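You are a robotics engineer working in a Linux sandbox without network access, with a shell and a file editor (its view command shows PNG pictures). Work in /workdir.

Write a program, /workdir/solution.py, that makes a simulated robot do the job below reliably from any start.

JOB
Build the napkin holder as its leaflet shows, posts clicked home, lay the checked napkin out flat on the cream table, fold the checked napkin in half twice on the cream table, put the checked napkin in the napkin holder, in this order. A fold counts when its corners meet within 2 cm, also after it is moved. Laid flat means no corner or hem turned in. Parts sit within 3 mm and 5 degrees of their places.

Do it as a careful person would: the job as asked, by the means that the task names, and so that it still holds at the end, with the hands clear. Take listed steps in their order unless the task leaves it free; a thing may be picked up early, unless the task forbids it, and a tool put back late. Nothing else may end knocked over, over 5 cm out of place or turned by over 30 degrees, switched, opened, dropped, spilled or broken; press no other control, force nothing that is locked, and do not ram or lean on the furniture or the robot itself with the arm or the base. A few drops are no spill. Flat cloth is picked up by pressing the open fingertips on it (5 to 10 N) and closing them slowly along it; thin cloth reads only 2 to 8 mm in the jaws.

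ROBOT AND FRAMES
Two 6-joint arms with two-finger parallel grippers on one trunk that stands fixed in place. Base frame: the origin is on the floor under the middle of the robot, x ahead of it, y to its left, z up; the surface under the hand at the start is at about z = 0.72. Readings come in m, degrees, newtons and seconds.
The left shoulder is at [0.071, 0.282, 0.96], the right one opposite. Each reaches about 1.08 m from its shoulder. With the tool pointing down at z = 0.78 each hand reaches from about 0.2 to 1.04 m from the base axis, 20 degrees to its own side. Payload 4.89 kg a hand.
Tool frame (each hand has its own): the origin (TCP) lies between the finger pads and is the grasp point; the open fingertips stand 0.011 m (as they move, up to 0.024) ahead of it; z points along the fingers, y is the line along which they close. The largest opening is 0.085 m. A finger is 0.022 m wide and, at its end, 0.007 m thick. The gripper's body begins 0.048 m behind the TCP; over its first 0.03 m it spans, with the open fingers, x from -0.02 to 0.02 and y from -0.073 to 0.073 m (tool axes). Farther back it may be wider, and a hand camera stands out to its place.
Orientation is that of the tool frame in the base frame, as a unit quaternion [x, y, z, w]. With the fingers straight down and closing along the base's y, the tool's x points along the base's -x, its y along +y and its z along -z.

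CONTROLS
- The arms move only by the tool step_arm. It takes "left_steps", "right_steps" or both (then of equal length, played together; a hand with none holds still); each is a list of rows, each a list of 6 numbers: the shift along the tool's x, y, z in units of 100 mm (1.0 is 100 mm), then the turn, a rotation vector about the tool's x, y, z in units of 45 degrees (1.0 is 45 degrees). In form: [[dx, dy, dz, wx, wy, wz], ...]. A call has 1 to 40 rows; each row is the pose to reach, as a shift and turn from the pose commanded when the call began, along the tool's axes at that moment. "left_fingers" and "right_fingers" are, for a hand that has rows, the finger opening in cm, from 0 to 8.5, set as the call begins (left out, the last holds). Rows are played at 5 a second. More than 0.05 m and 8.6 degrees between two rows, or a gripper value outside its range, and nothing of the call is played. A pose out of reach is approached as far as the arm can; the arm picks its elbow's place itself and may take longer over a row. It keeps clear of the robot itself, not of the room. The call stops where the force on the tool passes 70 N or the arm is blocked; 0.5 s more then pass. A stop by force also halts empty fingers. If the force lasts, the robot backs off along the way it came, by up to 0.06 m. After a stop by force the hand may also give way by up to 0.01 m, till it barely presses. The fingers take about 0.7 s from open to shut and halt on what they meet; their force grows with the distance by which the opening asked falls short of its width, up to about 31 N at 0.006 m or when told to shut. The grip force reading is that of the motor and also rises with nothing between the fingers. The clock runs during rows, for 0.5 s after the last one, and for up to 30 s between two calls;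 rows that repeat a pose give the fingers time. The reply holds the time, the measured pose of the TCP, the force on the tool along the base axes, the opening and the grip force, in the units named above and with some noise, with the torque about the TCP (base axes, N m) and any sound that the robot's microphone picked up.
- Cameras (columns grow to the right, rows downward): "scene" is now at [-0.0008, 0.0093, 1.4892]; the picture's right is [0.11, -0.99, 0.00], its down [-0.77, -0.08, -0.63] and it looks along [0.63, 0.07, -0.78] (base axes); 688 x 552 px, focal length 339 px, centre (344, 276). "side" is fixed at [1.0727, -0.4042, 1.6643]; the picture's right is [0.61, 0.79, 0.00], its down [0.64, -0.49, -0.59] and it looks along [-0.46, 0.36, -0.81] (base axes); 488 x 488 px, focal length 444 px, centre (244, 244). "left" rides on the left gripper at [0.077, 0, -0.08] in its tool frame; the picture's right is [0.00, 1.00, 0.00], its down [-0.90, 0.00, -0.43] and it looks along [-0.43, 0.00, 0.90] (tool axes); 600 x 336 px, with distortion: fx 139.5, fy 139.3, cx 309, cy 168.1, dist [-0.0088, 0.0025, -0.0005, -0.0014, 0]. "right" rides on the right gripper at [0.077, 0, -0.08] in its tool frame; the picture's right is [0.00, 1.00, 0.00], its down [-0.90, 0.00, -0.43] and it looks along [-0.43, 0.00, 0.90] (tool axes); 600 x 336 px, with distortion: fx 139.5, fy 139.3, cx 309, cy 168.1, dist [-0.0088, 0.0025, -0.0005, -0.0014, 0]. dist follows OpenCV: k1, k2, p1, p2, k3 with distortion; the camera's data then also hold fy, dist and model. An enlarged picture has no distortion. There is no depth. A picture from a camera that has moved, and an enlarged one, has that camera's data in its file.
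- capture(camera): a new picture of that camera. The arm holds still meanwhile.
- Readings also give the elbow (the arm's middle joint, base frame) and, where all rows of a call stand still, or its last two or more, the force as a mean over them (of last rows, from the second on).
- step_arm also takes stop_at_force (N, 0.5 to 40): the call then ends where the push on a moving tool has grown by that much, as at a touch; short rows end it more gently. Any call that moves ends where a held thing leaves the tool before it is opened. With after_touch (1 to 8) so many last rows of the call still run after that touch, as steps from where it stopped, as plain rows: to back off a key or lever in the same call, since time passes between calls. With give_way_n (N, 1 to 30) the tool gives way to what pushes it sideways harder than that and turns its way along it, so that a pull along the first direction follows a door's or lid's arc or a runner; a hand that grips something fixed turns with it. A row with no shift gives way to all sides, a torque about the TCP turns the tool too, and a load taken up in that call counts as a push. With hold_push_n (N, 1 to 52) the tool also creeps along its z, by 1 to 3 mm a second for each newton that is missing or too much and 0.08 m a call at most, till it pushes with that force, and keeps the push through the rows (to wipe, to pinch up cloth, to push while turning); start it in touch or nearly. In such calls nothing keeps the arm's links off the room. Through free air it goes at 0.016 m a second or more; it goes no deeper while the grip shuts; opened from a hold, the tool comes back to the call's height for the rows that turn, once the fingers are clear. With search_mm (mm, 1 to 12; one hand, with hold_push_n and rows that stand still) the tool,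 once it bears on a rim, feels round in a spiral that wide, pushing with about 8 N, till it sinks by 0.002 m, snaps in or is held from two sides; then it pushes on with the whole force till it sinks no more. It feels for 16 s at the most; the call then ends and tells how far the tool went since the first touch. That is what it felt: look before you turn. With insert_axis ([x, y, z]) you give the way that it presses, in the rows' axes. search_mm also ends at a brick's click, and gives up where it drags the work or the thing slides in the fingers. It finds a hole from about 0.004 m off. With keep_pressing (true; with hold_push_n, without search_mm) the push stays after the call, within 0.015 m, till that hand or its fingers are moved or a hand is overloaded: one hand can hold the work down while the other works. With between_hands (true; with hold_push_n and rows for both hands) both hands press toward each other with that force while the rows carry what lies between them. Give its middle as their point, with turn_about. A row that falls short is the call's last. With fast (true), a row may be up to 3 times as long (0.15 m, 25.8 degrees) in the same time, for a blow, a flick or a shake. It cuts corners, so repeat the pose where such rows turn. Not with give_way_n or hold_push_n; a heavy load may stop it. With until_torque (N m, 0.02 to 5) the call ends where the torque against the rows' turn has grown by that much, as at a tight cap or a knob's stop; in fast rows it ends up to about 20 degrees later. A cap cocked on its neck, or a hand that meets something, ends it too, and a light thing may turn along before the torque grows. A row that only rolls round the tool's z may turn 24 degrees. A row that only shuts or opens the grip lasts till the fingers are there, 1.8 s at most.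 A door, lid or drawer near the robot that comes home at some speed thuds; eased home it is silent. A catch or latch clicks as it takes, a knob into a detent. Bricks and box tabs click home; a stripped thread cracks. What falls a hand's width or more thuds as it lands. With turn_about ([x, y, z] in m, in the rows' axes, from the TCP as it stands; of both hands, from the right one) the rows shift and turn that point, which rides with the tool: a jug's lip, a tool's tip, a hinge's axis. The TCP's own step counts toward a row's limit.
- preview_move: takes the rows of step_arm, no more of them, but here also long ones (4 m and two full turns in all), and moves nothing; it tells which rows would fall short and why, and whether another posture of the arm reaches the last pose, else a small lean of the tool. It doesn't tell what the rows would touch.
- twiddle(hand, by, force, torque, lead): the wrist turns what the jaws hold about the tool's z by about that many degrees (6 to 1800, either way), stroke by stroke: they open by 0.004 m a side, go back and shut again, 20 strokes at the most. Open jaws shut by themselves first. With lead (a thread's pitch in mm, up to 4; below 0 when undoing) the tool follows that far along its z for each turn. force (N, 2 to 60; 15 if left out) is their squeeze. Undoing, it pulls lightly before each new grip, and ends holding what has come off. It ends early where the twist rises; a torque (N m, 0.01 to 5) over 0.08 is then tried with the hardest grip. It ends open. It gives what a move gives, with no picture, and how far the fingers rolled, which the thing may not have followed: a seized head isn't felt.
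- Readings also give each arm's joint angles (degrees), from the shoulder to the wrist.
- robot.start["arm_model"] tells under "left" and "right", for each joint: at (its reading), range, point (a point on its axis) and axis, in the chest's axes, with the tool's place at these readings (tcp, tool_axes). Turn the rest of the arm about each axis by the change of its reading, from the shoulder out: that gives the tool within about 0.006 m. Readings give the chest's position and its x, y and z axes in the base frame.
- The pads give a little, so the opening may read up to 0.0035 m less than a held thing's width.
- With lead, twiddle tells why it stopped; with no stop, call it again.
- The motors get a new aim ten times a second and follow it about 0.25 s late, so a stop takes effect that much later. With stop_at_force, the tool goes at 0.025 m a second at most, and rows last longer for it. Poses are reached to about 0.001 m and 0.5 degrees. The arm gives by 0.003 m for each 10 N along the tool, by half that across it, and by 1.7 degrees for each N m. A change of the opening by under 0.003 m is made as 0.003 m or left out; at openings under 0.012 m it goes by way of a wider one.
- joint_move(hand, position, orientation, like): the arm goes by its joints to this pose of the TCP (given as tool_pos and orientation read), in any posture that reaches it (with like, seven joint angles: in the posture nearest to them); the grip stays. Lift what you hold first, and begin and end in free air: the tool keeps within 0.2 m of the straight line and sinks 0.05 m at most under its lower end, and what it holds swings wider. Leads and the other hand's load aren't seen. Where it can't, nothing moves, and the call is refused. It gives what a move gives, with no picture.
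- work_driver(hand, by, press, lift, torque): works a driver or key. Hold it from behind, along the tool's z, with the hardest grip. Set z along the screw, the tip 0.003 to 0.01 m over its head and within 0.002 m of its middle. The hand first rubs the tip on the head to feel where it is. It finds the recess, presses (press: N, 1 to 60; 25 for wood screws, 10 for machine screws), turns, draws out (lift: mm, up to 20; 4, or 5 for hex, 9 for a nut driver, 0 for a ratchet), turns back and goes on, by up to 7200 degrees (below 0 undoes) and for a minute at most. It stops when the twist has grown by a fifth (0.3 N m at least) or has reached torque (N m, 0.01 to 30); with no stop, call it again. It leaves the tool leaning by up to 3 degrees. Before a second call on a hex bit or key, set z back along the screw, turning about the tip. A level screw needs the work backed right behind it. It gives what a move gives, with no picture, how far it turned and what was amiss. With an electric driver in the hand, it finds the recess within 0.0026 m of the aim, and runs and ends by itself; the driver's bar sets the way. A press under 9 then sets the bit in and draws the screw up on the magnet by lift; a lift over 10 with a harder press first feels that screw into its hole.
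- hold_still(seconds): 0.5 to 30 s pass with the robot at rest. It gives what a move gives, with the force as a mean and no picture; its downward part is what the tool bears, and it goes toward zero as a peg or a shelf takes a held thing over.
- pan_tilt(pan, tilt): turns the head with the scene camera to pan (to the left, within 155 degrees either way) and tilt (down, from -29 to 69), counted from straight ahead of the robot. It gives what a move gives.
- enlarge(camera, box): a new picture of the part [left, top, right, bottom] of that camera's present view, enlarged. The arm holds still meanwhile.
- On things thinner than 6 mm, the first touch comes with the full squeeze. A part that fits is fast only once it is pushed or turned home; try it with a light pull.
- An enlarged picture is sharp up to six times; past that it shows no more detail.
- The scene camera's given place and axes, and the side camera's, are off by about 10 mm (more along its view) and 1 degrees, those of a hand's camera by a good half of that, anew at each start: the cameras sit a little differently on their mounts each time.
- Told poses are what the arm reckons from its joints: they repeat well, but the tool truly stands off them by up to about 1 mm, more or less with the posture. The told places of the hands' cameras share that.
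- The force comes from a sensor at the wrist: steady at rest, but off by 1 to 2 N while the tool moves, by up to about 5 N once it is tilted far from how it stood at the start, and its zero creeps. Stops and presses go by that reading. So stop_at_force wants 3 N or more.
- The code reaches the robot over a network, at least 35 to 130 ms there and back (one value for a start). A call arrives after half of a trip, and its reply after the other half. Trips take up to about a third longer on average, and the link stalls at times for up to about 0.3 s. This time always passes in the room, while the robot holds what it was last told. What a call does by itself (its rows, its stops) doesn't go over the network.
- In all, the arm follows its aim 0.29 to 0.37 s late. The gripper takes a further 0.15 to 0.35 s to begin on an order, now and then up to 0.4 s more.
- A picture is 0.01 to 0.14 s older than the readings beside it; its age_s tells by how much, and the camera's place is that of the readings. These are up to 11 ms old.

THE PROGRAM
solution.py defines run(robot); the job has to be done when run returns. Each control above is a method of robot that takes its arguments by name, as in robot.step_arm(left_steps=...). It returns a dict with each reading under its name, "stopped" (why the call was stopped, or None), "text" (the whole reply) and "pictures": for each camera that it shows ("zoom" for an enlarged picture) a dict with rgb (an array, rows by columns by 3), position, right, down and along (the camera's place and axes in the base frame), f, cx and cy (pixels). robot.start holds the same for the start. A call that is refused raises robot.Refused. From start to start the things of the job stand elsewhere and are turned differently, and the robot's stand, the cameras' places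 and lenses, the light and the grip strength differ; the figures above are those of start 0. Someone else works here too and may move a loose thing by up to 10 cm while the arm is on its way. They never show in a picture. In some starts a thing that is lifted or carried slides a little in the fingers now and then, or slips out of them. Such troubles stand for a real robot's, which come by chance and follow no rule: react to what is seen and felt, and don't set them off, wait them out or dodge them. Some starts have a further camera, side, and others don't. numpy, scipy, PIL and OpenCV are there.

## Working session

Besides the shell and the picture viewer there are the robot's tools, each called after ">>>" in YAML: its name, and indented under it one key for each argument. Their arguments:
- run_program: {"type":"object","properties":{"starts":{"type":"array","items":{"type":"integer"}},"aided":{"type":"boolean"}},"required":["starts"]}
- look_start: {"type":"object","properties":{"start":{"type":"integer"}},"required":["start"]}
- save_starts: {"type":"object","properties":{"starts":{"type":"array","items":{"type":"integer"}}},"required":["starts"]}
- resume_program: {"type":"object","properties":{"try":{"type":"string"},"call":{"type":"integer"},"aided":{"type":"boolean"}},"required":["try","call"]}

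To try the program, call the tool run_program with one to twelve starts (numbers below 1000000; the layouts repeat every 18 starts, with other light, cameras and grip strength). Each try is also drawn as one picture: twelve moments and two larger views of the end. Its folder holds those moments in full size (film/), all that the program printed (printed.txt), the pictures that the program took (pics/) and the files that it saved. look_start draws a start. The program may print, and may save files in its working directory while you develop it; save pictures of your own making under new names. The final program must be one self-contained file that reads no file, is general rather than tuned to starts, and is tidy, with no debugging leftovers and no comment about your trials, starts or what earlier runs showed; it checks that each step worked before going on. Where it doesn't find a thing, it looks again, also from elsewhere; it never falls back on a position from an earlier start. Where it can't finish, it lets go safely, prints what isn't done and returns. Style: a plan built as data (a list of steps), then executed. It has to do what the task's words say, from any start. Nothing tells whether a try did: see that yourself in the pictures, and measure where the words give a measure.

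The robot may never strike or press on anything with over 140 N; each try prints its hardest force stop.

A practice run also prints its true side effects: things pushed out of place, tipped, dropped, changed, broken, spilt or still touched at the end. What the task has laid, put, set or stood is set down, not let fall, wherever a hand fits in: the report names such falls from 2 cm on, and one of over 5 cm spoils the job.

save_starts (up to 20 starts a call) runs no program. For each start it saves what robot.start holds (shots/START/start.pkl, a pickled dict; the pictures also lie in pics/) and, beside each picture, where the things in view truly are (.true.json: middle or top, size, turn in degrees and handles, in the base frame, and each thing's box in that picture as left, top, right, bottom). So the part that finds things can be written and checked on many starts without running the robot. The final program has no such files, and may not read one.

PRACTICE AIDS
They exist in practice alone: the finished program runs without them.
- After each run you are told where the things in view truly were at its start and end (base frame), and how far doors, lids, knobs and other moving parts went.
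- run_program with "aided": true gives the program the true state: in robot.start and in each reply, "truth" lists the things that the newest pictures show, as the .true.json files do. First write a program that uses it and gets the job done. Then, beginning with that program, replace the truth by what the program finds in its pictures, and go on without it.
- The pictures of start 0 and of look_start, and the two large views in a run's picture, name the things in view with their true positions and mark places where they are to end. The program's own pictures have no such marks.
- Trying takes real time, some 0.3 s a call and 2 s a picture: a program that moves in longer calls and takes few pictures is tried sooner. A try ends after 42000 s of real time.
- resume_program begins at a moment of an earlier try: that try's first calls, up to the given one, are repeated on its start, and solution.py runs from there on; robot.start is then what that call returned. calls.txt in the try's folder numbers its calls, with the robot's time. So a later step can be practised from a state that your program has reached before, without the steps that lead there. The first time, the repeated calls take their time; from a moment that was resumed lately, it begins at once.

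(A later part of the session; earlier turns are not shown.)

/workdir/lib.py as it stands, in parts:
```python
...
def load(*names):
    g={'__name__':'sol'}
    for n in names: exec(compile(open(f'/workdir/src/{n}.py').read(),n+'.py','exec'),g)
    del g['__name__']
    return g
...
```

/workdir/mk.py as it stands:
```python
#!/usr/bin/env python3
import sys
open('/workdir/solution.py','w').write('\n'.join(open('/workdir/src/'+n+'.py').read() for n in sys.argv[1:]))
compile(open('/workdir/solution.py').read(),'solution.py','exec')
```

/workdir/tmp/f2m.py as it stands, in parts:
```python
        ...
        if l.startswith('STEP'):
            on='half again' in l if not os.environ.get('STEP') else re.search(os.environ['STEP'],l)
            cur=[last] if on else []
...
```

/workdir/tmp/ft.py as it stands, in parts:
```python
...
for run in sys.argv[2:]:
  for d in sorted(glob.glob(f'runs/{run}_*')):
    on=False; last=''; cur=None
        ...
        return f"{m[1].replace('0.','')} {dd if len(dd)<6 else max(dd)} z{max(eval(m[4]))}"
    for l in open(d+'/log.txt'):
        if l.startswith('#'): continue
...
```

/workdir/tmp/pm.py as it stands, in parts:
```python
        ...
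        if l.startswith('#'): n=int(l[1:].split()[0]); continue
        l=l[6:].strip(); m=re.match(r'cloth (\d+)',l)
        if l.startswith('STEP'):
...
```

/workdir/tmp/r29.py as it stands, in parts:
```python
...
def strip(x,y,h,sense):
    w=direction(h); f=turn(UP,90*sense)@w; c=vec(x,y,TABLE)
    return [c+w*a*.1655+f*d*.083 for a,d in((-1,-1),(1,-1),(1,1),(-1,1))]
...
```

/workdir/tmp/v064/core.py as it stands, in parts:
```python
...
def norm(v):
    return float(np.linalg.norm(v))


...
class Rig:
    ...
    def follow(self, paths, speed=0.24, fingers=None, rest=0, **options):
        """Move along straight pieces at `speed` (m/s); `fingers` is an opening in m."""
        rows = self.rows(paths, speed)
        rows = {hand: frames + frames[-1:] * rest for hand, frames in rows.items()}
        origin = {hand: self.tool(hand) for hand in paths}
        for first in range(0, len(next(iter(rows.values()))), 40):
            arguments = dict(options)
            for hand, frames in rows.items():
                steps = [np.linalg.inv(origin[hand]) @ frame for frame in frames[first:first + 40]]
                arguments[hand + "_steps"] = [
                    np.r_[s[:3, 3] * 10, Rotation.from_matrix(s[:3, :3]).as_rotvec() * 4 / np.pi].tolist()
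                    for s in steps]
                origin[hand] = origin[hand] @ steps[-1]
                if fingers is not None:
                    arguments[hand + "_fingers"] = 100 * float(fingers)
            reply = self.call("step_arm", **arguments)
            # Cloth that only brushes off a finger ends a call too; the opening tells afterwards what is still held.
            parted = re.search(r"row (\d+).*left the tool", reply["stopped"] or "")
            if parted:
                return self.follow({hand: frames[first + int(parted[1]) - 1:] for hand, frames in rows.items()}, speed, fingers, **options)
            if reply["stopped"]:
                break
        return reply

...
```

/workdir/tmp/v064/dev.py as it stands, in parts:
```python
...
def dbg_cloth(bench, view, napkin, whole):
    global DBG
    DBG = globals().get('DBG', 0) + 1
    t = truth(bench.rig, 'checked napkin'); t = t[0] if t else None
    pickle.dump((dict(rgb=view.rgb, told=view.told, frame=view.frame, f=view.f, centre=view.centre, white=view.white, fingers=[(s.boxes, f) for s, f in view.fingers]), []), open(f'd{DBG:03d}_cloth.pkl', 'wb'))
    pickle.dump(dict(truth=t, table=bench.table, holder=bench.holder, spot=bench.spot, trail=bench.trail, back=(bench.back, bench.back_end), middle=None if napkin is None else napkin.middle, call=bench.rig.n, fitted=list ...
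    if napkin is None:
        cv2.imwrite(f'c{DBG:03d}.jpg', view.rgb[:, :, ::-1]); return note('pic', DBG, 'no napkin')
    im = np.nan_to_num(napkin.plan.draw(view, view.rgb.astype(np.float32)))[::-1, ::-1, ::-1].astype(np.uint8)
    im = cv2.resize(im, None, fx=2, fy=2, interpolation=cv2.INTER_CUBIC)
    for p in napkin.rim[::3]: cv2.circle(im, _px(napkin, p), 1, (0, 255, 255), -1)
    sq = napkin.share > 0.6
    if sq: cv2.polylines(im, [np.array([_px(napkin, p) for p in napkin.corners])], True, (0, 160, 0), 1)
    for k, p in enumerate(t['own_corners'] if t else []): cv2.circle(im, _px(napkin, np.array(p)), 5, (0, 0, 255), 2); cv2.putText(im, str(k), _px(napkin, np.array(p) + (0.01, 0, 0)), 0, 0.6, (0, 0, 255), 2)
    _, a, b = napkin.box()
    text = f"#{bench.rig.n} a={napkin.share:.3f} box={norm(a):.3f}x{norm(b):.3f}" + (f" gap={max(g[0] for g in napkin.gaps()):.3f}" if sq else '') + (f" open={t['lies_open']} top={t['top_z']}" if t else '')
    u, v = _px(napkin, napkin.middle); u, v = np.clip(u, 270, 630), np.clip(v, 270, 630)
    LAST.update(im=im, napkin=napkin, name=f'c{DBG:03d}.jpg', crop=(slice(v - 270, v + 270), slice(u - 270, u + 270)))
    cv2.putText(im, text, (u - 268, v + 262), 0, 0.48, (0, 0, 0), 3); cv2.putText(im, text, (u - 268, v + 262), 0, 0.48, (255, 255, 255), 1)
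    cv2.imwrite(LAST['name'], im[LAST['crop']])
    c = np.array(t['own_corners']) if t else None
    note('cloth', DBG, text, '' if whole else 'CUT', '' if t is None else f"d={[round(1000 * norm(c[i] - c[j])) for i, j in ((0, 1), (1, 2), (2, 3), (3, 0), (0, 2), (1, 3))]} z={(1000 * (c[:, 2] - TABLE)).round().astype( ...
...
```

View /workdir/tmp/m1.png

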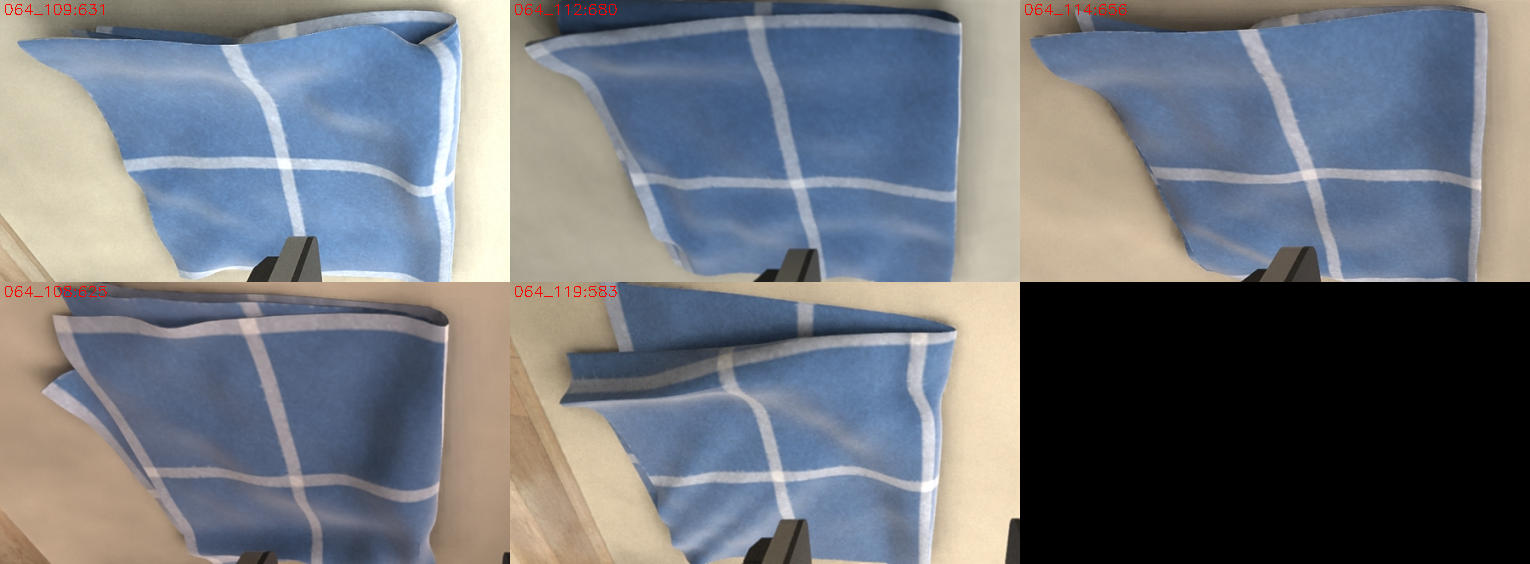

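```bash
cd /workdir; cat > tmp/fa.py <<'E'
"fa.py again|once RUNS: asymmetry at the pinch (front - back) against the offsets (front half longer = +) at shut, hang, down, after"
import sys,re,glob,numpy as np
def D(a): return np.array([np.cos(np.radians(a)),np.sin(np.radians(a))])
for run in sys.argv[2:]:
  for d in sorted(glob.glob(f'runs/{run}_*')):
    cur=None
    for l in open(d+'/log.txt'):
        if l.startswith('#'):
            m=re.search(r'\| l (\[.*?\]).*\| r (\[.*?\])',l)
            if m: hands=np.array([eval(m[1]),eval(m[2])])*1000
            continue
        l=l[6:].strip()
        if l.startswith('STEP'): cur=dict(v='') if re.search('half again' if sys.argv[1]=='again' else r'in half \d',l) else None
        if cur is None: continue
        m=re.match(r'plan (\S+) spin (\S+) way (\S+)',l)
        if m: cur['way']=D(int(m[3])); cur['front']=D(int(m[3])-int(m[2])); cur['spin']=int(m[2])
        if l.startswith('variant'): cur['v']+=' '.join(l.split()[2:])+' '
        if l.startswith('pinch'): cur['p']=' '.join(f'{1000*a:4.1f}' for a,b in eval(l[6:]))
        if l.startswith('even'):
            e=np.array(eval(l[5:l.index(']]')+2]),float); a=np.array([float(x) for x in l[l.index('across')+8:-1].split()])
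            cur['e']=((e[:,0]-e[:,1])*np.sign(a@cur['front'])).round(); cur['s']=e.sum(1).round()
        m=re.match(r'(tent|shut|hang|down) o \S+ (\[\[.*?\]\])',l)
        if m: cur[m[1]]=np.array(eval(m[2]),float); cur[m[1]+'h']=hands
        m=re.match(r'cloth (\d+)',l)
        if m and 'down' in cur:
            import pickle
            s=open(f'{d}/d{int(m[1]):03d}_state.pk','rb')
            class U(pickle.Unpickler):
                def find_class(self,a,b):
                    try: return super().find_class(a,b)
                    except Exception: return type(b,(),{'__new__':lambda c,*a:object.__new__(c)})
            c=np.array(U(s).load()['truth']['own_corners'])*1000; cur['end']=c
            sh=cur['shut']; mid=cur['shuth'].mean(0); f=(sh[:,:2]-mid[:2])@cur['front']
            fr=[i for i in range(4) if f[i]>0]; pairs=[(i,j) for i in fr for j in ((i+1)%4,(i-1)%4) if j not in fr]
            lat=(cur['shuth'][0]-cur['shuth'][1])[:2]; lat/=np.linalg.norm(lat)
            pairs.sort(key=(lambda p:-(sh[p[0],2]+sh[p[1],2])) if sys.argv[1]=='again' else (lambda p:-sh[p[0],:2]@lat))
            lat2=(cur['downh'][0]-cur['downh'][1])[:2]; lat2/=np.linalg.norm(lat2)
            out=[]
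            for i,j in pairs:
                out.append(f"{i}{j}: shut{f[i]+f[j]:+4.0f} hang{cur['hang'][j,2]-cur['hang'][i,2]:+4.0f}/{(cur['hang'][i,:2]-cur['hang'][j,:2])@lat2:+3.0f} end{(c[j,:2]-c[i,:2])@cur['way']:+4.0f}/{(c[i,:2]-c[j,:2])@lat2:+3.0f}")
            print(d[5:].replace('_start',' '),cur['v'],cur['p'],'asym',cur.get('e'),'sum',cur.get('s'),'spin',cur['spin'],'|',' | '.join(out)); cur=None
E
python3 tmp/fa.py once 062 063 064; echo; python3 tmp/fa.py again 062 063 064
```

```text
062 89   2.3  2.0 asym None sum None spin 2 | 12: shut  -6 hang  -3/ +1 end  +2/ +5 | 03: shut  +6 hang  +6/ -2 end  +2/ -4
062 92   2.1  2.1 asym None sum None spin -4 | 32: shut  -2 hang  -1/ -5 end  -9/ +1 | 01: shut  +2 hang  -1/ +1 end  -6/ +0
062 93   2.0  2.0 asym None sum None spin 4 | 03: shut  +4 hang  +6/+13 end  +4/+18 | 12: shut  -0 hang  -4/ +2 end  -0/ +2
063 100 0.08   2.0  2.0 asym [5. 0.] sum [9. 7.] spin 0 | 12: shut +15 hang +25/-14 end +17/ -7 | 03: shut  +3 hang  +7/ -8 end  +4/ -8
063 101 0.08   2.5  2.8 asym [ -8. -14.] sum [-2. -8.] spin -2 | 03: shut  +2 hang  +0/+17 end  -6/+10 | 12: shut -10 hang  +5/+13 end  +2/+11
063 101 0.08   2.8  2.5 asym [10.  9.] sum [-4. -3.] spin 0 | 21: shut +10 hang -11/ +1 end -16/ -1 | 30: shut  -7 hang +11/ +3 end -14/ -1
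063 102 0.06   2.3  4.1 asym [ -4. -11.] sum [ 5. 12.] spin 1 | 12: shut  -0 hang  +2/ -2 end  -1/ +1 | 03: shut  +5 hang  -4/-14 end  -5/ -7
063 105 0.06   2.0  2.0 asym [6. 7.] sum [7. 5.] spin -2 | 23: shut  -0 hang  -3/ +2 end  -5/ +4 | 10: shut  -6 hang  -2/ +3 end  -0/ +2
063 107 0.08   1.9  1.9 asym [-7.  3.] sum [12.  3.] spin 5 | 23: shut -17 hang -10/ +5 end -12/ +3 | 10: shut  +8 hang -11/ +8 end -12/ +5
063 96 0.08   2.4  2.9 asym [6. 8.] sum [9. 8.] spin -2 | 12: shut +20 hang +21/ -5 end +15/ -4 | 03: shut  +6 hang -13/ -8 end -12/-12
063 96 0.06   2.4  1.9 asym [-9. -6.] sum [8. 5.] spin 3 | 01: shut  -2 hang  -1/ +5 end  -4/ +8 | 32: shut  +9 hang  -4/ +1 end  +0/ -1
063 97 0.08   2.1  2.9 asym [-6.  4.] sum [26. 12.] spin 0 | 32: shut  +1 hang  +6/ +9 end  +4/+11 | 01: shut +19 hang  +6/ +4 end  +5/ +8
063 98 0.06   2.1  2.3 asym [18. -6.] sum [4. 3.] spin 3 | 12: shut +30 hang  -5/-31 end  -6/-25 | 03: shut  -5 hang  -5/-16 end  -5/-13
063 99 0.06   8.1  2.3 asym [-0. -3.] sum [16.  6.] spin -1 | 03: shut  +9 hang  +3/ +1 end  +3/ +2 | 12: shut  +0 hang  +0/ -0 end  -2/ -1
063 99 0.06   2.0  2.0 asym [4. 3.] sum [5. 5.] spin 2 | 21: shut  +5 hang  +7/ +9 end  -1/ +8 | 30: shut  +0 hang  +7/ +4 end -14/ -6
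064 108   1.9  1.9 asym [7. 7.] sum [10.  9.] spin -78 | 23: shut  +7 hang  +8/+32 end  +8/ +6 | 10: shut  -5 hang  -4/ +4 end  -6/ -5
064 109   2.2  1.9 asym [5. 6.] sum [ 8. 10.] spin 2 | 10: shut  +1 hang  +0/ -2 end  -3/ +0 | 23: shut  -8 hang  -3/ +1 end  -5/ +0
064 111   1.9  1.9 asym [8. 4.] sum [8. 7.] spin 3 | 23: shut  +0 hang  -5/ +6 end  -7/ +6 | 10: shut  -1 hang  -1/ +8 end  -1/ +8
064 112   2.1  2.1 asym [-10.   2.] sum [ 9. 21.] spin 2 | 32: shut  +1 hang  +6/ -3 end  +2/ -5 | 01: shut +19 hang  -8/ -5 end  -5/ -5
064 113   2.0  2.0 asym [7. 6.] sum [ 8. 10.] spin -4 | 21: shut -10 hang  -4/ +1 end -10/ +3 | 30: shut  +9 hang  +3/ -0 end  +1/ +2
064 114   2.0  1.6 asym [8. 6.] sum [9. 8.] spin -3 | 23: shut  -5 hang  +2/ +9 end  -4/ +7 | 10: shut  +2 hang  +3/ +6 end  -5/ +6
064 115   1.6  1.6 asym [4. 8.] sum [10.  9.] spin 82 | 23: shut  -8 hang +30/+27 end +33/-16 | 10: shut  +9 hang  -4/ +6 end  -7/-19
064 116   1.9  1.9 asym [-11.  -5.] sum [8. 8.] spin 6 | 01: shut  -1 hang  +2/ +0 end  -1/ -1 | 32: shut  +7 hang  +6/ -9 end  +0/ -5
064 117   2.1  2.1 asym [ -1. -10.] sum [31. 22.] spin 12 | 30: shut -15 hang -29/ -1 end -31/ +7 | 21: shut  -6 hang -13/ +1 end -18/ +7
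064 119   2.0  2.0 asym [-9.  5.] sum [ 8. 14.] spin -1 | 12: shut  -9 hang  -1/ -3 end  -1/ -3 | 03: shut +21 hang +14/-10 end +11/-12

062 89 14   2.9  2.9 asym None sum None spin -1 | 32: shut  +8 hang  +6/ +4 end  +1/ -1 | 01: shut  +7 hang +17/ +6 end +12/+11
062 92 14   2.8  5.5 asym None sum None spin 2 | 12: shut  +5 hang  +2/ -2 end -12/ -3 | 03: shut  +3 hang -20/-35 end -19/-33
062 93 14   2.7  2.7 asym None sum None spin 0 | 32: shut -12 hang  -6/-28 end -33/-25 | 01: shut  +7 hang +13/-28 end  +7/-32
063 100   9.5  2.7 asym [ 2. -6.] sum [13.  3.] spin 0 | 32: shut  +2 hang +12/-20 end  -1/-10 | 01: shut +16 hang +25/-35 end -33/-24
063 101   9.2  7.6 asym [-3. -3.] sum [14. 21.] spin 0 | 10: shut -20 hang  +0/-26 end -23/-26 | 23: shut  -1 hang -10/+11 end -22/ +5
063 101   3.1  3.1 asym [-4.  7.] sum [17.  2.] spin 1 | 23: shut -14 hang -40/-27 end -47/-25 | 10: shut  +9 hang  -5/+24 end -18/+16
063 102   9.6  2.9 asym [-1.  6.] sum [11. -2.] spin -1 | 23: shut  -2 hang -14/+14 end -23/+11 | 10: shut -14 hang -15/+17 end -14/ +1
063 105   2.7  3.2 asym [-9.  3.] sum [12.  4.] spin 0 | 21: shut +25 hang  +6/+14 end +11/+18 | 30: shut +10 hang  -7/+11 end -12/ +8
063 107   9.2  3.0 asym [0. 3.] sum [15. 12.] spin 2 | 03: shut +13 hang +15/ -2 end  +5/ -1 | 12: shut  +7 hang  +8/-21 end  +6/-22
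063 96   9.1  3.1 asym [ 0. -6.] sum [16.  6.] spin -1 | 32: shut  +4 hang +11/ -7 end  +0/-17 | 01: shut +26 hang +22/ +3 end +21/ +2
063 96   3.1  2.9 asym [ 4. nan] sum [13. nan] spin -2 | 12: shut +14 hang +17/-31 end  +6/-44 | 03: shut +24 hang +29/-29 end +26/-38
063 97   2.9  2.9 asym [-10.   1.] sum [15.  3.] spin 30 | 21: shut -25 hang -17/+33 end -33/+20 | 30: shut  -5 hang  -3/ -1 end  -7/-13
063 98   6.7 10.1 asym [3. 3.] sum [13. 16.] spin 2 | 32: shut  +7 hang +10/ +8 end  +5/+12 | 01: shut +44 hang +24/+27 end +12/+17
063 99  10.0  2.3 asym [-5.  5.] sum [17.  3.] spin 0 | 23: shut  -9 hang -17/+18 end -23/+16 | 10: shut  -6 hang  -2/ -9 end  -3/-15
064 108   2.9  2.4 asym [8. 4.] sum [10. 25.] spin 2 | 21: shut  -8 hang -19/+38 end -21/+42 | 30: shut  -8 hang -12/ +2 end -24/ +0
064 109   3.0  3.0 asym [-2. -6.] sum [14. 10.] spin 0 | 03: shut  +3 hang  +0/ +1 end  -8/ -0 | 12: shut  +5 hang  +2/ +2 end  +0/ +7
064 112   2.9  2.9 asym [-8.  8.] sum [23. 11.] spin -1 | 21: shut  +9 hang  +5/ +2 end  -2/ +0 | 30: shut  +5 hang  -2/ -1 end  +1/ +8
064 114   2.3  2.3 asym [nan -6.] sum [nan 21.] spin 0 | 03: shut  +9 hang  +7/ +1 end  -1/ -1 | 12: shut  +5 hang  -2/+11 end  -1/+12
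064 115   2.7  2.4 asym [6. 6.] sum [-28.   8.] spin 6 | 03: shut  -5 hang +13/+23 end  +5/+30 | 12: shut +23 hang +63/-24 end +57/-37
064 119   2.7  3.7 asym [nan -8.] sum [nan  7.] spin -1 | 32: shut  +2 hang -13/+23 end -18/+33 | 01: shut +15 hang  +4/+15 end  +6/+18
```

```bash
cd /workdir; for r in 063_start100 063_start102 063_start107 063_start99 063_start105 064_start108; do echo == $r; awk '/STEP fold the napkin in half again/{on=1} on' runs/$r/log.txt | awk '/>> fold \[/{p=1} p{print} /down o/{exit}' | grep -E '>> (fold|shut|hang|span|down)|fingers.: 0|stop_at_force.: 3' | sed 's/_steps//g; s/step_arm//; s/ d \[.*//; s/real=[0-9]*//; s/{.*}//' | cut -c1-200; done
```

```text
== 063_start100
   >> fold [('l', [0.754, 0.034], -90, 0), ('r', [0.754, -0.091], 90, 8)]
#458 t=889.5    | l [0.7518, 0.0333, 0.7455] F[1.6, -0.4, 13.1] o=0.0112 g=14.0 | r [0.7505, -0.091, 0.7469] F[-1.9, 2.1, 13.2] o=0.0092 g=5.5 
#459 t=891.2    | l [0.7498, 0.0343, 0.7458] F[1.6, 0.4, 2.5] o=0.0095 g=28.9 | r [0.7503, -0.0911, 0.7477] F[0.0, 1.0, 0.9] o=0.0027 g=31.3 
   >> shut o 0.0095 [[887, 37, 1], [629, 49, 1], [623, 33, 4], [879, 31, 4]]
   >> shut o 0.0027 [[887, 37, 1], [629, 49, 1], [623, 33, 4], [879, 31, 4]]
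#465 t=894.6    | l [0.7497, 0.0376, 0.9237] F[0.9, 0.1, -0.3] o=0.0095 g=29.0 | r [0.7509, -0.0947, 0.9249] F[0.2, 1.0, 0.0] o=0.0027 g=30.4 
   >> span 0.121 0.129
   >> hang o 0.0095 [[778, -40, 1], [733, -5, 26], [736, 31, 53], [765, 11, 41]]
   >> hang o 0.0027 [[778, -40, 1], [732, -5, 26], [735, 31, 53], [765, 11, 41]]
   >> down o 0.0095 [[690, -16, 1], [655, 10, 1], [684, 65, 1], [686, 51, 1]]
== 063_start102
   >> fold [('l', [0.724, 0.17], -89, 0), ('r', [0.726, 0.052], 91, 15)]
#545 t=1170.5    | l [0.7293, 0.1701, 0.7458] F[3.7, 0.1, 13.2] o=0.0116 g=11.8 | r [0.7279, 0.0526, 0.7464] F[-1.5, 0.8, 15.6] o=0.0099 g=6.7 
#546 t=1172.2    | l [0.7265, 0.17, 0.7464] F[2.4, 1.0, 1.2] o=0.0096 g=30.1 | r [0.7262, 0.0519, 0.7471] F[-1.1, 1.1, 0.0] o=0.0032 g=10.0 
#547 t=1173.8    | r [0.7262, 0.0519, 0.7471] F[-1.5, 1.3, 0.2] o=0.0032 g=9.5 
#548 t=1175.3    | r [0.7262, 0.0519, 0.7472] F[-1.4, 0.5, -0.3] o=0.0061 g=0.7 
#549 t=1177.3    | r [0.7262, 0.0519, 0.7473] F[-1.4, 1.1, 0.0] o=0.0029 g=33.6 
   >> shut o 0.0096 [[582, 166, 3], [855, 176, 1], [854, 178, 1], [595, 167, 4]]
   >> shut o 0.0029 [[582, 166, 3], [855, 176, 1], [854, 178, 1], [595, 167, 4]]
#555 t=1180.9    | l [0.7274, 0.1734, 0.9237] F[1.9, -1.3, 0.0] o=0.0096 g=29.8 | r [0.7268, 0.0476, 0.9258] F[-1.0, 2.8, -0.7] o=0.0029 g=34.1 
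   >> span 0.113 0.12
   >> hang o 0.0096 [[714, 131, 23], [737, 148, 38], [741, 167, 56], [714, 153, 42]]
   >> hang o 0.0029 [[713, 131, 23], [737, 148, 38], [740, 167, 56], [714, 153, 42]]
   >> down o 0.0099 [[617, 50, 7], [631, 51, 2], [661, 84, 4], [639, 74, 1]]
== 063_start107
   >> fold [('l', [0.697, 0.097], -92, 0), ('r', [0.693, -0.029], 88, 8)]
#433 t=906.7    | l [0.6975, 0.0967, 0.7456] F[-1.4, -0.5, 13.3] o=0.0111 g=13.0 | r [0.6906, -0.0283, 0.7468] F[2.1, -1.1, 15.3] o=0.0078 g=6.5 
#434 t=908.5    | l [0.696, 0.0973, 0.7463] F[0.3, 0.1, -0.7] o=0.0092 g=28.2 | r [0.689, -0.0287, 0.7481] F[0.1, -0.1, 0.3] o=0.003 g=30.9 
   >> shut o 0.0092 [[835, 105, 1], [833, 90, 1], [563, 105, 1], [568, 116, 8]]
   >> shut o 0.003 [[835, 105, 1], [833, 90, 1], [563, 105, 1], [568, 116, 8]]
#440 t=912.7    | l [0.6966, 0.0992, 0.9241] F[0.5, -1.0, -0.6] o=0.0092 g=28.0 | r [0.6877, -0.0308, 0.9253] F[0.6, 0.8, -0.3] o=0.003 g=31.2 stopped in row 1 (right hand): the force on the tool chan
   >> span 0.125 0.127
   >> hang o 0.0092 [[701, 101, 40], [695, 47, 17], [685, 68, 25], [679, 104, 54]]
   >> hang o 0.003 [[701, 102, 39], [694, 48, 17], [683, 69, 25], [677, 105, 54]]
   >> down o 0.0096 [[608, 95, 1], [577, 36, 2], [583, 58, 1], [614, 97, 7]]
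== 063_start99
   >> fold [('l', [0.483, 0.154], -90, 0), ('r', [0.483, 0.028], 90, 8)]
#503 t=1019.2    | l [0.4852, 0.1539, 0.7455] F[0.5, 0.1, 4.4] o=0.0108 g=16.6 | r [0.4835, 0.029, 0.7463] F[-4.1, 1.2, 13.9] o=0.0092 g=10.8 
#504 t=1020.9    | l [0.4844, 0.1539, 0.7476] F[-0.4, 0.7, -0.6] o=0.01 g=31.1 | r [0.4837, 0.0273, 0.7481] F[-1.9, -0.3, 1.3] o=0.0032 g=13.6 
#505 t=1022.4    | r [0.4837, 0.0273, 0.7481] F[-1.9, -0.4, 1.4] o=0.0032 g=13.7 
#506 t=1023.9    | r [0.4835, 0.0275, 0.7474] F[-1.7, -0.5, -0.6] o=0.0064 g=0.4 
#507 t=1025.8    | r [0.4836, 0.0275, 0.7482] F[-2.0, -0.4, 1.5] o=0.0023 g=29.3 
   >> shut o 0.01 [[345, 159, 1], [617, 154, 1], [611, 160, 6], [348, 154, 9]]
   >> shut o 0.0023 [[345, 159, 1], [617, 154, 1], [611, 160, 6], [348, 154, 9]]
#513 t=1029.4    | l [0.4854, 0.1549, 0.9246] F[-0.6, 0.2, -0.8] o=0.0096 g=30.4 | r [0.4831, 0.0267, 0.9243] F[-2.4, 0.6, -1.6] o=0.0023 g=29.2 stopped in row 1 (left hand): the force on the tool cha
   >> span 0.123 0.125
   >> hang o 0.0096 [[485, 125, 17], [503, 116, 19], [500, 165, 59], [478, 147, 42]]
   >> hang o 0.0023 [[485, 125, 17], [502, 116, 19], [500, 165, 59], [477, 147, 42]]
   >> down o 0.01 [[362, 104, 1], [365, 89, 5], [406, 141, 1], [383, 125, 6]]
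== 063_start105
   >> fold [('l', [0.753, 0.08], -90, 0), ('r', [0.752, -0.047], 90, 8)]
#556 t=1149.6    | l [0.757, 0.079, 0.7454] F[1.2, -0.7, 14.3] o=0.0092 g=8.7 | r [0.7583, -0.0472, 0.7476] F[2.5, 0.6, 14.3] o=0.0092 g=5.2 
#557 t=1151.9    | l [0.7553, 0.079, 0.7455] F[0.3, -0.4, 1.9] o=0.0027 g=18.8 | r [0.7575, -0.0476, 0.7501] F[-0.9, -0.7, 4.9] o=0.0032 g=43.5 
   >> shut o 0.0027 [[640, -84, 3], [649, -82, 1], [889, -58, 7], [883, -63, 5]]
   >> shut o 0.0032 [[640, -84, 3], [649, -82, 1], [889, -58, 7], [883, -63, 5]]
#563 t=1155.7    | l [0.7551, 0.0813, 0.9236] F[0.7, -1.7, -0.7] o=0.0027 g=18.7 | r [0.7573, -0.0494, 0.9238] F[0.0, 1.4, -0.8] o=0.0032 g=43.5 stopped in row 1 (left hand): the force on the tool cha
   >> span 0.123 0.127
   >> hang o 0.0027 [[746, -80, 53], [750, -69, 51], [769, -56, 45], [761, -69, 60]]
   >> hang o 0.0032 [[752, -80, 53], [756, -69, 51], [776, -55, 45], [768, -69, 60]]
   >> down o 0.0027 [[694, -83, 5], [696, -79, 1], [684, -61, 1], [706, -74, 1]]
== 064_start108
   >> fold [('l', [0.644, 0.124], -92, 0), ('r', [0.639, 0.002], 88, 15)]
#584 t=1233.6    | l [0.6477, 0.1224, 0.7559] F[0.6, -0.5, 2.0] o=0.0029 g=30.1 | r [0.6432, 0.0023, 0.7584] F[0.3, 0.0, -0.2] o=0.0024 g=30.4 
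   >> shut o 0.0029 [[510, 142, 1], [502, 126, 16], [786, 144, 1], [778, 135, 12]]
   >> shut o 0.0024 [[510, 142, 1], [502, 126, 16], [786, 144, 1], [778, 135, 12]]
#590 t=1237.7    | l [0.6479, 0.1245, 0.9231] F[0.8, -1.4, -0.1] o=0.0029 g=30.5 | r [0.6428, -0.0009, 0.9253] F[0.5, 1.4, -0.4] o=0.0024 g=30.9 stopped in row 1 (left hand): the force on the tool cha
   >> span 0.114 0.119
   >> hang o 0.0029 [[642, 131, 34], [632, 103, 18], [642, 141, 37], [667, 134, 47]]
   >> hang o 0.0024 [[640, 131, 34], [633, 103, 18], [640, 141, 37], [664, 133, 46]]
   >> down o 0.0029 [[546, 114, 1], [533, 83, 15], [554, 125, 1], [569, 113, 0]]
```

```bash
cd /workdir; cat > tmp/fb.py <<'E'
"fold-2 pinches by edge: open / closed"
import sys,re,glob,numpy as np
for run in sys.argv[1:]:
  for d in sorted(glob.glob(f'runs/{run}_*')):
    cur=None
    for l in open(d+'/log.txt'):
        if l.startswith('#'):
            m=re.search(r'\| l (\[.*?\]).*\| r (\[.*?\])',l)
            if m: hands=np.array([eval(m[1]),eval(m[2])])*1000
            n=l.split()[0]; continue
        l=l[6:].strip()
        if l.startswith('STEP'): cur=dict(v='') if 'half again' in l else None
        if cur is None: continue
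        if l.startswith('fold ['): cur['t']=[x[3] for x in eval(l[5:])]
        if l.startswith('variant'): cur['v']+=' '.join(l.split()[2:])+' '
        if l.startswith('pinch'): cur['p']=[f'{1000*a:4.1f}/{b:2.0f}' for a,b in eval(l[6:])]
        m=re.match(r'shut o \S+ (\[\[.*?\]\])',l)
        if m: cur['c']=np.array(eval(m[1]),float)
        if l.startswith('even'):
            e=eval(l[5:l.index(']]')+2]); lat=(hands[0]-hands[1])[:2]; lat/=np.linalg.norm(lat)
            o=0 if (cur['c'].mean(0)-hands.mean(0))[:2]@lat>0 else 1
            print(d[5:].replace('_start',' '),n,cur['v'],'open:','lr'[o],cur['p'][o],'tilt',cur['t'][o],e[o],'| closed:',cur['p'][1-o],'tilt',cur['t'][1-o],e[1-o])
E
python3 tmp/fb.py 063 064
```

```text
Traceback (most recent call last):
  File "/workdir/tmp/fb.py", line 21, in <module>
    o=0 if (cur['c'].mean(0)-hands.mean(0))[:2]@lat>0 else 1
            ~~~^^^^^
KeyError: 'c'
```

```bash
cd /workdir; python3 - <<'E'
s=open('tmp/fb.py').read()
s=s.replace("""        if m: cur['c']=np.array(eval(m[1]),float)
        if l.startswith('even'):
            e=eval(l[5:l.index(']]')+2]); lat""","""        if l.startswith('even'): cur['e']=eval(l[5:l.index(']]')+2])
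        if m and 'c' not in cur:
            cur['c']=np.array(eval(m[1]),float); e=cur['e']; lat""")
open('tmp/fb.py','w').write(s)
E
python3 tmp/fb.py 063 064
```

```text
063 100 #462  open: l  9.5/29 tilt 0 [7.6, 5.8] | closed:  2.7/31 tilt 8 [-1.4, 4.3]
063 101 #434  open: l  9.2/40 tilt 0 [5.5, 8.3] | closed:  7.6/37 tilt 15 [8.9, 12.2]
063 101 #640  open: r  3.1/40 tilt 15 [4.2, -2.4] | closed:  3.1/34 tilt 0 [6.5, 10.1]
063 102 #552  open: l  9.6/30 tilt 0 [5.2, 5.9] | closed:  2.9/34 tilt 15 [2.1, -3.6]
063 105 #560  open: r  3.2/44 tilt 8 [3.4, 0.3] | closed:  2.7/19 tilt 0 [1.8, 10.4]
063 107 #437  open: l  9.2/28 tilt 0 [7.8, 7.3] | closed:  3.0/31 tilt 8 [7.4, 4.2]
063 96 #569  open: r  3.1/32 tilt 15 [-0.4, 6.0] | closed:  9.1/32 tilt 0 [8.0, 7.6]
063 96 #866  open: l  3.1/32 tilt 0 [8.4, 4.2] | closed:  2.9/31 tilt 15 [None, 2.6]
063 97 #475  open: l  2.9/35 tilt 0 [12.4, 2.2] | closed:  2.9/33 tilt 8 [0.8, 2.0]
063 98 #477  open: r 10.1/35 tilt 8 [9.7, 6.6] | closed:  6.7/ 4 tilt 0 [7.9, 4.9]
063 99 #510  open: l 10.0/31 tilt 0 [5.9, 11.3] | closed:  2.3/29 tilt 8 [3.8, -0.8]
063 99 #1006  open: r 58.4/ 6 tilt 8 [-6.1, -1.7] | closed:  2.3/31 tilt 0 [13.2, 1.8]
064 108 #587  open: l  2.9/30 tilt 0 [8.8, 1.1] | closed:  2.4/30 tilt 15 [14.5, 10.3]
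064 109 #576  open: r  3.0/32 tilt 15 [1.9, 7.9] | closed:  3.0/32 tilt 0 [5.9, 7.6]
064 111 #595  open: r  3.0/28 tilt 8 [5.8, 9.0] | closed:  5.6/28 tilt 0 [4.2, 16.5]
064 111 #622  open: r  2.2/28 tilt 8 [5.0, 6.4] | closed:  4.1/28 tilt 0 [None, None]
064 112 #642  open: r  2.9/36 tilt 8 [9.8, 1.4] | closed:  2.9/35 tilt 0 [7.8, 15.4]
064 113 #559  open: r  2.0/33 tilt 15 [8.4, 2.5] | closed:  3.5/33 tilt 0 [10.1, 1.4]
064 114 #618  open: r  2.3/43 tilt 15 [7.4, 13.8] | closed:  2.3/43 tilt 0 [None, 14.8]
064 115 #559  open: l  2.0/40 tilt 0 [13.0, -6.6] | closed:  2.0/41 tilt 8 [16.2, 7.6]
064 115 #587  open: l  2.7/41 tilt 0 [-10.7, -16.8] | closed:  2.4/41 tilt 8 [6.6, 0.9]
064 116 #490  open: l  2.4/42 tilt 0 [2.9, 8.3] | closed:  1.9/41 tilt 15 [9.9, 15.4]
064 117 #587  open: r  8.5/20 tilt 8 [10.1, 4.2] | closed:  2.8/23 tilt 0 [8.0, 8.8]
064 119 #499  open: r  3.1/26 tilt 8 [-1.0, 8.0] | closed:  9.9/25 tilt 0 [4.9, None]
064 119 #528  open: r  3.7/25 tilt 0 [-0.4, 7.4] | closed:  2.7/26 tilt 8 [-6.1, None]
```

```bash
cd /workdir; cat src/rs.py mkdev.sh; for s in 108 109 111 112 113 114 115 116 117 119; do echo -n "$s: "; grep -B3 -m1 'STEP fold the napkin in half again' runs/064_start$s/log.txt | grep -E 'cloth|STEP' | cut -c7-140 | tr '\n' ' '; echo; done
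```

```text
class Revived:
    def __init__(self, robot, start): self._r, self.start = robot, start
    def __getattr__(self, n): return getattr(self._r, n)
def revive(robot, run, number):
    "a Bench as it was at picture `number` of that run"
    s = pickle.load(open(f'/workdir/runs/{run}/d{number:03d}_state.pk', 'rb'))
    start = dict(pickle.load(open('/workdir/shots/0/start.pkl', 'rb'))); start.update({k: v for k, v in robot.start.items() if k != 'pictures'})
    if 'eyes' not in s:
        start['pictures'] = {h: robot.capture(camera=h)['pictures'][h] for h in HANDS}
    bench = Bench(Revived(robot, start))
    if 'eyes' in s:
        for h in HANDS:
            e = bench.eyes[h]; e.mount, e.trim, e.white, e.lens.f, e.lens.centre = s['eyes'][h]
        bench.fitted = {k: POST if k[0] == 'post' else SLAT for k in s['fitted']}
        for k, v in s['more'].items(): setattr(bench, k, v)
    else:
        for l in open(f'/workdir/runs/{run}/log.txt'):
            if '>> calib' in l:
                bench.eyes[l.split()[2]].trim = jolted(np.eye(4), np.array(l.split('[')[1].split(']')[0].split(), float) / 1000)
        bench.fitted = {k: POST if k[0] == 'post' else SLAT for k in SEATS}
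    bench.table, bench.holder, bench.spot, bench.trail = s['table'], s['holder'], s['spot'], s['trail']
    bench.back, bench.back_end = s['back']
    bench.napkin = None if s['middle'] is None else at_height(s['middle'], TABLE)
    return bench
def peek(bench, hand, middle, distance=0.4):
    "picture of the napkin by this hand, leaving the other where it is"
    if 1:
        side = SIDES[hand]
        tool = bench.eyes[hand].aim(middle, distance, facing(0, 0, -side * 25), 0.07)
        bench.travel(hand, tool, fingers=0.085)
        view = bench.eyes[hand].look(area(middle, 0.24, 0))
    napkin, whole = trace(view, middle, lambda p: inside(bench.table, p) > -0.02)
    dbg_cloth(bench, view, napkin, whole)
    return napkin
./mk.py core eye fit find outline bench build hands room flat fold dev main
108: cloth 91 #569 a=0.492 box=0.340x0.165 open=0.48 top=0.742  d=[8, 335, 15, 324, 330, 329] z=[7, 10, 1, 12] STEP fold the napkin in half again 2660 
109: cloth 86 #556 a=0.492 box=0.341x0.166 open=0.48 top=0.742  d=[4, 333, 9, 333, 333, 333] z=[4, 1, 1, 8] STEP fold the napkin in half again 2898 
111: cloth 85 #578 a=0.509 box=0.339x0.168 open=0.5 top=0.733  d=[8, 334, 9, 336, 342, 328] z=[2, 1, 1, 1] STEP fold the napkin in half again 2782 
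112: cloth 85 #624 a=0.510 box=0.340x0.168 open=0.49 top=0.745  d=[7, 336, 5, 336, 341, 331] z=[1, 2, 3, 3] STEP fold the napkin in half again 3396 
113: cloth 92 #541 a=0.499 box=0.343x0.166 open=0.48 top=0.738  d=[333, 10, 334, 2, 336, 331] z=[1, 1, 1, 1] STEP fold the napkin in half again 2468 
114: cloth 85 #600 a=0.487 box=0.342x0.164 open=0.48 top=0.742  d=[8, 332, 8, 331, 338, 325] z=[2, 1, 1, 1] STEP fold the napkin in half again 3410 
115: cloth 92 #541 a=0.531 box=0.348x0.182 open=0.52 top=0.737  d=[20, 330, 40, 324, 310, 344] z=[4, 2, 1, 17] STEP fold the napkin in half again 2463 
116: cloth 76 #472 a=0.493 box=0.338x0.166 open=0.48 top=0.741  d=[2, 331, 6, 335, 330, 336] z=[6, 8, 5, 1] STEP fold the napkin in half again 2457 
117: cloth 80 #569 a=0.530 box=0.340x0.176 open=0.53 top=0.732  d=[333, 20, 332, 32, 328, 339] z=[4, 6, 1, 1] STEP fold the napkin in half again 3135 
119: cloth 80 #470 a=0.489 box=0.338x0.164 open=0.47 top=0.742  d=[331, 4, 322, 20, 334, 319] z=[3, 2, 4, 14] STEP fold the napkin in half again 2208 
```

```bash
cd /workdir; cat src/core.py | sed -n 60,244p; cat src/eye.py
```

```text
def rotation(rotvec):
    return cv2.Rodrigues(np.asarray(rotvec, float))[0]


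def turn(axis, degrees):
    return rotation(unit(axis) * np.radians(degrees))


def pose(position, axes=None):
    frame = np.eye(4)
    frame[:3, 3] = position
    if axes is not None:
        frame[:3, :3] = axes
    return frame


def shifted(frame, shift):
    return pose(frame[:3, 3] + shift, frame[:3, :3])


def apply(frame, points):
    return np.asarray(points) @ frame[:3, :3].T + frame[:3, 3]


def facing(yaw, tilt=0.0, lean=0.0):
    """Tool axes: fingers down and the camera's back towards `yaw`; `tilt` swings the fingertips
    forward about the closing line, `lean` swings them to the left."""
    return turn(UP, yaw) @ turn((1, 0, 0), lean) @ turn((0, 1, 0), -tilt) @ DOWN


def swing_and_yaw(axes):
    pivot = np.cross(-UP, axes[:, 2])
    swing = unit(pivot) * np.arctan2(norm(pivot), -axes[2, 2])
    return swing, heading(-(rotation(-swing) @ axes)[:, 0])


# ---------------------------------------------------------------- the arms

class Arm:
    """Closed-form inverse kinematics of one arm, elbow up, from the robot's own arm model."""

    def __init__(self, name, start):
        model = start["arm_model"][name]
        points = np.array(model["point"]) + start["chest position"]
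        across = unit(model["axis"][1])
        flat = [p - across * (p @ across) for p in points]
        self.mirror = vec(1, -1 if name == "left" else 1, 1)
        self.root = points[0]
        self.upper, self.fore = norm(flat[3] - flat[1]), norm(flat[4] - flat[3])
        self.side = abs((points[5] - points[0]) @ across)
        self.wrist = abs((points[6] - points[5]) @ unit(model["axis"][5]))
        self.hand = abs((np.array(model["tcp"]) - model["point"][5]) @ unit(model["axis"][6]))
        self.limits = np.delete(np.array(model["range"]), 2, 0)

    def solve(self, frame):
        """Joint angles and the places of shoulder, elbow, forearm's end and two wrist joints."""
        x, z = frame[:3, 0] * self.mirror, frame[:3, 2] * self.mirror
        centre = (frame[:3, 3] - self.root) * self.mirror - z * self.hand
        if np.hypot(*centre[:2]) < self.side + 0.05:
            return None
        pan = heading(centre) - np.degrees(np.arcsin(self.side / np.hypot(*centre[:2])))
        out, across = direction(pan), direction(pan + 90)
        link = unit(np.cross(z, across))
        end = centre - link * self.wrist - across * self.side
        bend = (end @ end - self.upper ** 2 - self.fore ** 2) / (2 * self.upper * self.fore)
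        if abs(bend) >= 1:
            return None
        elbow = np.arccos(bend)
        lift = np.arctan2(end @ out, end[2]) - np.arctan2(self.fore * np.sin(elbow), self.upper + self.fore * bend)
        pitch = np.degrees(lift + elbow) - wrap(np.degrees(np.arctan2(link @ out, link[2])) - 90)
        roll = np.degrees(np.arctan2(np.cross(x, link) @ z, -x @ link))
        angles = vec(pan, np.degrees(lift), np.degrees(elbow), pitch, np.degrees(np.arccos(z @ across)), roll)
        knee = self.upper * (out * np.sin(lift) + UP * np.cos(lift))
        places = np.array([across * self.side, knee, end, end + across * self.side, centre])
        return angles, places * self.mirror + self.root

    def margin(self, frame):
        """Degrees left to the nearest joint limit or singular posture; below 0 if out of reach."""
        solution = self.solve(frame)
        if solution is None:
            return -90.0
        q = solution[0]
        return float(min((q - self.limits[:, 0]).min(), (self.limits[:, 1] - q).min(),
                         q[2] - 10, q[4] - 20, 160 - q[4]))

    def yaw(self, frame):
        """The tool's yaw, counted so that a straight change of it keeps the last joint in range."""
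        yaw = swing_and_yaw(frame[:3, :3])[1]
        solution = self.solve(frame)
        rough = heading(frame[:3, 3] - self.root) if solution is None else \
            (solution[0][0] - solution[0][5]) * self.mirror[1]
        return rough + wrap(yaw - rough)

    def line(self, begin, end):
        """The pose as a function of the share of the way, and the turn in degrees."""
        swings = [swing_and_yaw(f[:3, :3])[0] for f in (begin, end)]
        yaws = [self.yaw(f) for f in (begin, end)]

        def between(s):
            axes = rotation(swings[0] + s * (swings[1] - swings[0])) @ facing(yaws[0] + s * (yaws[1] - yaws[0]))
            return pose(begin[:3, 3] + s * (end[:3, 3] - begin[:3, 3]), axes)

        stops = [between(s)[:3, :3] for s in np.linspace(0, 1, 5)]
        return between, 4 * max(np.degrees(Rotation.from_matrix(a.T @ b).magnitude())
                                for a, b in zip(stops, stops[1:]))


class Rig:
    """The robot's calls, in poses of the base frame."""

    def __init__(self, robot):
        self.robot = robot
        self.state, self.snaps = dict(robot.start), 0
        self.arms = {hand: Arm(hand, robot.start) for hand in HANDS}

    def call(self, name, **arguments):
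        reply = getattr(self.robot, name)(**arguments)
        self.state.update(reply)
        self.snaps += bool(re.search(r"heard:.*(snap|click)", reply["text"]))
        return reply

    def tool(self, hand):
        return pose(self.state[hand + "_tool_pos"], Rotation.from_quat(self.state[hand + "_orientation"]).as_matrix())

    def place(self, hand):
        return np.array(self.state[hand + "_tool_pos"])

    def force(self, hand):
        return np.array(self.state[hand + "_ft_force"])

    def opening(self, hand):
        return self.state[hand + "_opening"]

    def rows(self, paths, speed):
        """Cut the hands' paths, which have equally many stops, into rows that they play together."""
        rows = {hand: [] for hand in paths}
        last = {hand: self.tool(hand) for hand in paths}
        for stops in zip(*paths.values()):
            goal = dict(zip(paths, stops))
            lines = {hand: self.arms[hand].line(last[hand], goal[hand]) for hand in paths}
            count = max(max(norm(goal[h][:3, 3] - last[h][:3, 3]) * 5 / speed, lines[h][1] / 8.2) for h in paths)
            count = max(1, int(np.ceil(count - 0.02)))
            for hand in paths:
                rows[hand] += [lines[hand][0](k / count) for k in range(1, count + 1)]
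            last = goal
        return rows

    def follow(self, paths, speed=0.24, fingers=None, rest=0, **options):
        """Move along straight pieces at `speed` (m/s); `fingers` is an opening in m."""
        rows = self.rows(paths, speed)
        rows = {hand: frames + frames[-1:] * rest for hand, frames in rows.items()}
        origin = {hand: self.tool(hand) for hand in paths}
        for first in range(0, len(next(iter(rows.values()))), 40):
            arguments = dict(options)
            for hand, frames in rows.items():
                steps = [np.linalg.inv(origin[hand]) @ frame for frame in frames[first:first + 40]]
                arguments[hand + "_steps"] = [
                    np.r_[s[:3, 3] * 10, Rotation.from_matrix(s[:3, :3]).as_rotvec() * 4 / np.pi].tolist()
                    for s in steps]
                origin[hand] = origin[hand] @ steps[-1]
                if fingers is not None:
                    arguments[hand + "_fingers"] = 100 * float(fingers)
            reply = self.call("step_arm", **arguments)
            # Cloth that only brushes off a finger ends a call too; the opening tells afterwards what is still held.
            parted = re.search(r"row (\d+).*left the tool", reply["stopped"] or "")
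            if parted:
                return self.follow({hand: frames[first + int(parted[1]) - 1:] for hand, frames in rows.items()}, speed, fingers, **options)
            if reply["stopped"]:
                break
        return reply

    def move(self, hand, *stops, **options):
        return self.follow({hand: stops}, **options)

    def nudge(self, hand, shift, **options):
        return self.move(hand, shifted(self.tool(hand), shift), **options)

    def stay(self, hands, rows=2, fingers=None, **options):
        for hand in [hands] if isinstance(hands, str) else hands:
            options[hand + "_steps"] = [[0.0] * 6] * rows
            if fingers is not None:
                options[hand + "_fingers"] = 100 * float(fingers)
        return self.call("step_arm", **options)


# ---------------------------------------------------------------- pictures

class View:
    """An undistorted picture; `frame` holds the camera's place and its right, down and along axes."""

    def __init__(self, picture, trim=np.eye(4), white=None):
        self.rgb, self.white = picture["rgb"], white
        self.told = camera_frame(picture)
        self.frame = self.told @ trim
        self.f, self.centre = picture["f"], vec(picture["cx"], picture["cy"]) - 0.5
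        self.logs = np.log(cv2.GaussianBlur(self.rgb.astype(np.float32), (0, 0), 0.7) + 12)
        self.fingers = []

    @property
    def place(self):
        return self.frame[:3, 3]

    def project(self, points):
        local = (np.asarray(points) - self.place) @ self.frame[:3, :3]
        return self.centre + self.f * local[..., :2] / np.maximum(local[..., 2:], 1e-4)

    def scale(self, points):
        """Pixels to the metre at these points."""
        return self.f / np.maximum((points - self.place) @ self.frame[:3, 2], 0.02)

    def sample(self, pixels, image=None):
        """Colours at the pixels; NaN outside the picture."""
        image = self.rgb.astype(np.float32) if image is None else image
        grid = pixels.astype(np.float32).reshape(len(pixels), -1, 2)
        colours = cv2.remap(image, grid, None, cv2.INTER_LINEAR, borderValue=(np.nan,) * 3)
        return colours.reshape(pixels.shape[:-1] + image.shape[2:])


def camera_frame(picture):
    axes = np.column_stack([picture["right"], picture["down"], picture["along"]])
    return pose(picture["position"], Rotation.from_matrix(axes).as_matrix())


class Eye:
    """The camera on one hand; `trim` corrects its told place and `white` is the table's tint in it."""

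    def __init__(self, rig, hand):
        self.rig, self.hand = rig, hand
        self.lens = View(rig.robot.start["pictures"][hand])
        self.mount = np.linalg.inv(rig.tool(hand)) @ self.lens.told
        self.trim, self.white = np.eye(4), None

    def look(self, points=None):
        """An enlarged picture that takes in the points as far as it can, or else the whole view."""
        tool, size = self.rig.tool(self.hand), vec(*self.lens.rgb.shape[1::-1])
        low, high = vec(0, 0), size
        if points is not None:
            self.lens.frame = tool @ self.mount @ self.trim
            pixels = self.lens.project(points).clip(0, size)
            low, high = pixels.min(0), pixels.max(0)
        half = np.maximum((high - low) / 2, 24)
        middle = ((low + high) / 2).clip(half, size - half)
        box = np.r_[np.floor(middle - half), np.ceil(middle + half)].astype(int).tolist()
        picture = self.rig.call("enlarge", camera=self.hand, box=box)["pictures"]["zoom"]
        # The camera's place is reckoned from the tool's reading, so that the two can't disagree.
        place = self.rig.place(self.hand) + camera_frame(picture)[:3, :3] @ self.mount[:3, :3].T @ self.mount[:3, 3]
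        view = View({**picture, "position": place}, self.trim, self.white)
        view.fingers = [(fingers_shape(round(self.rig.opening(self.hand), 3)), tool)]
        if self.white is None:
            view.white = self.white = table_white(view)
        return view

    def aim(self, target, distance, axes, slope=0.2):
        """The tool pose with these axes whose camera sees the target, at that slope towards the fingers."""
        return pose(target - axes @ (unit((-slope, 0, 1)) * distance + self.mount[:3, 3]), axes)
```

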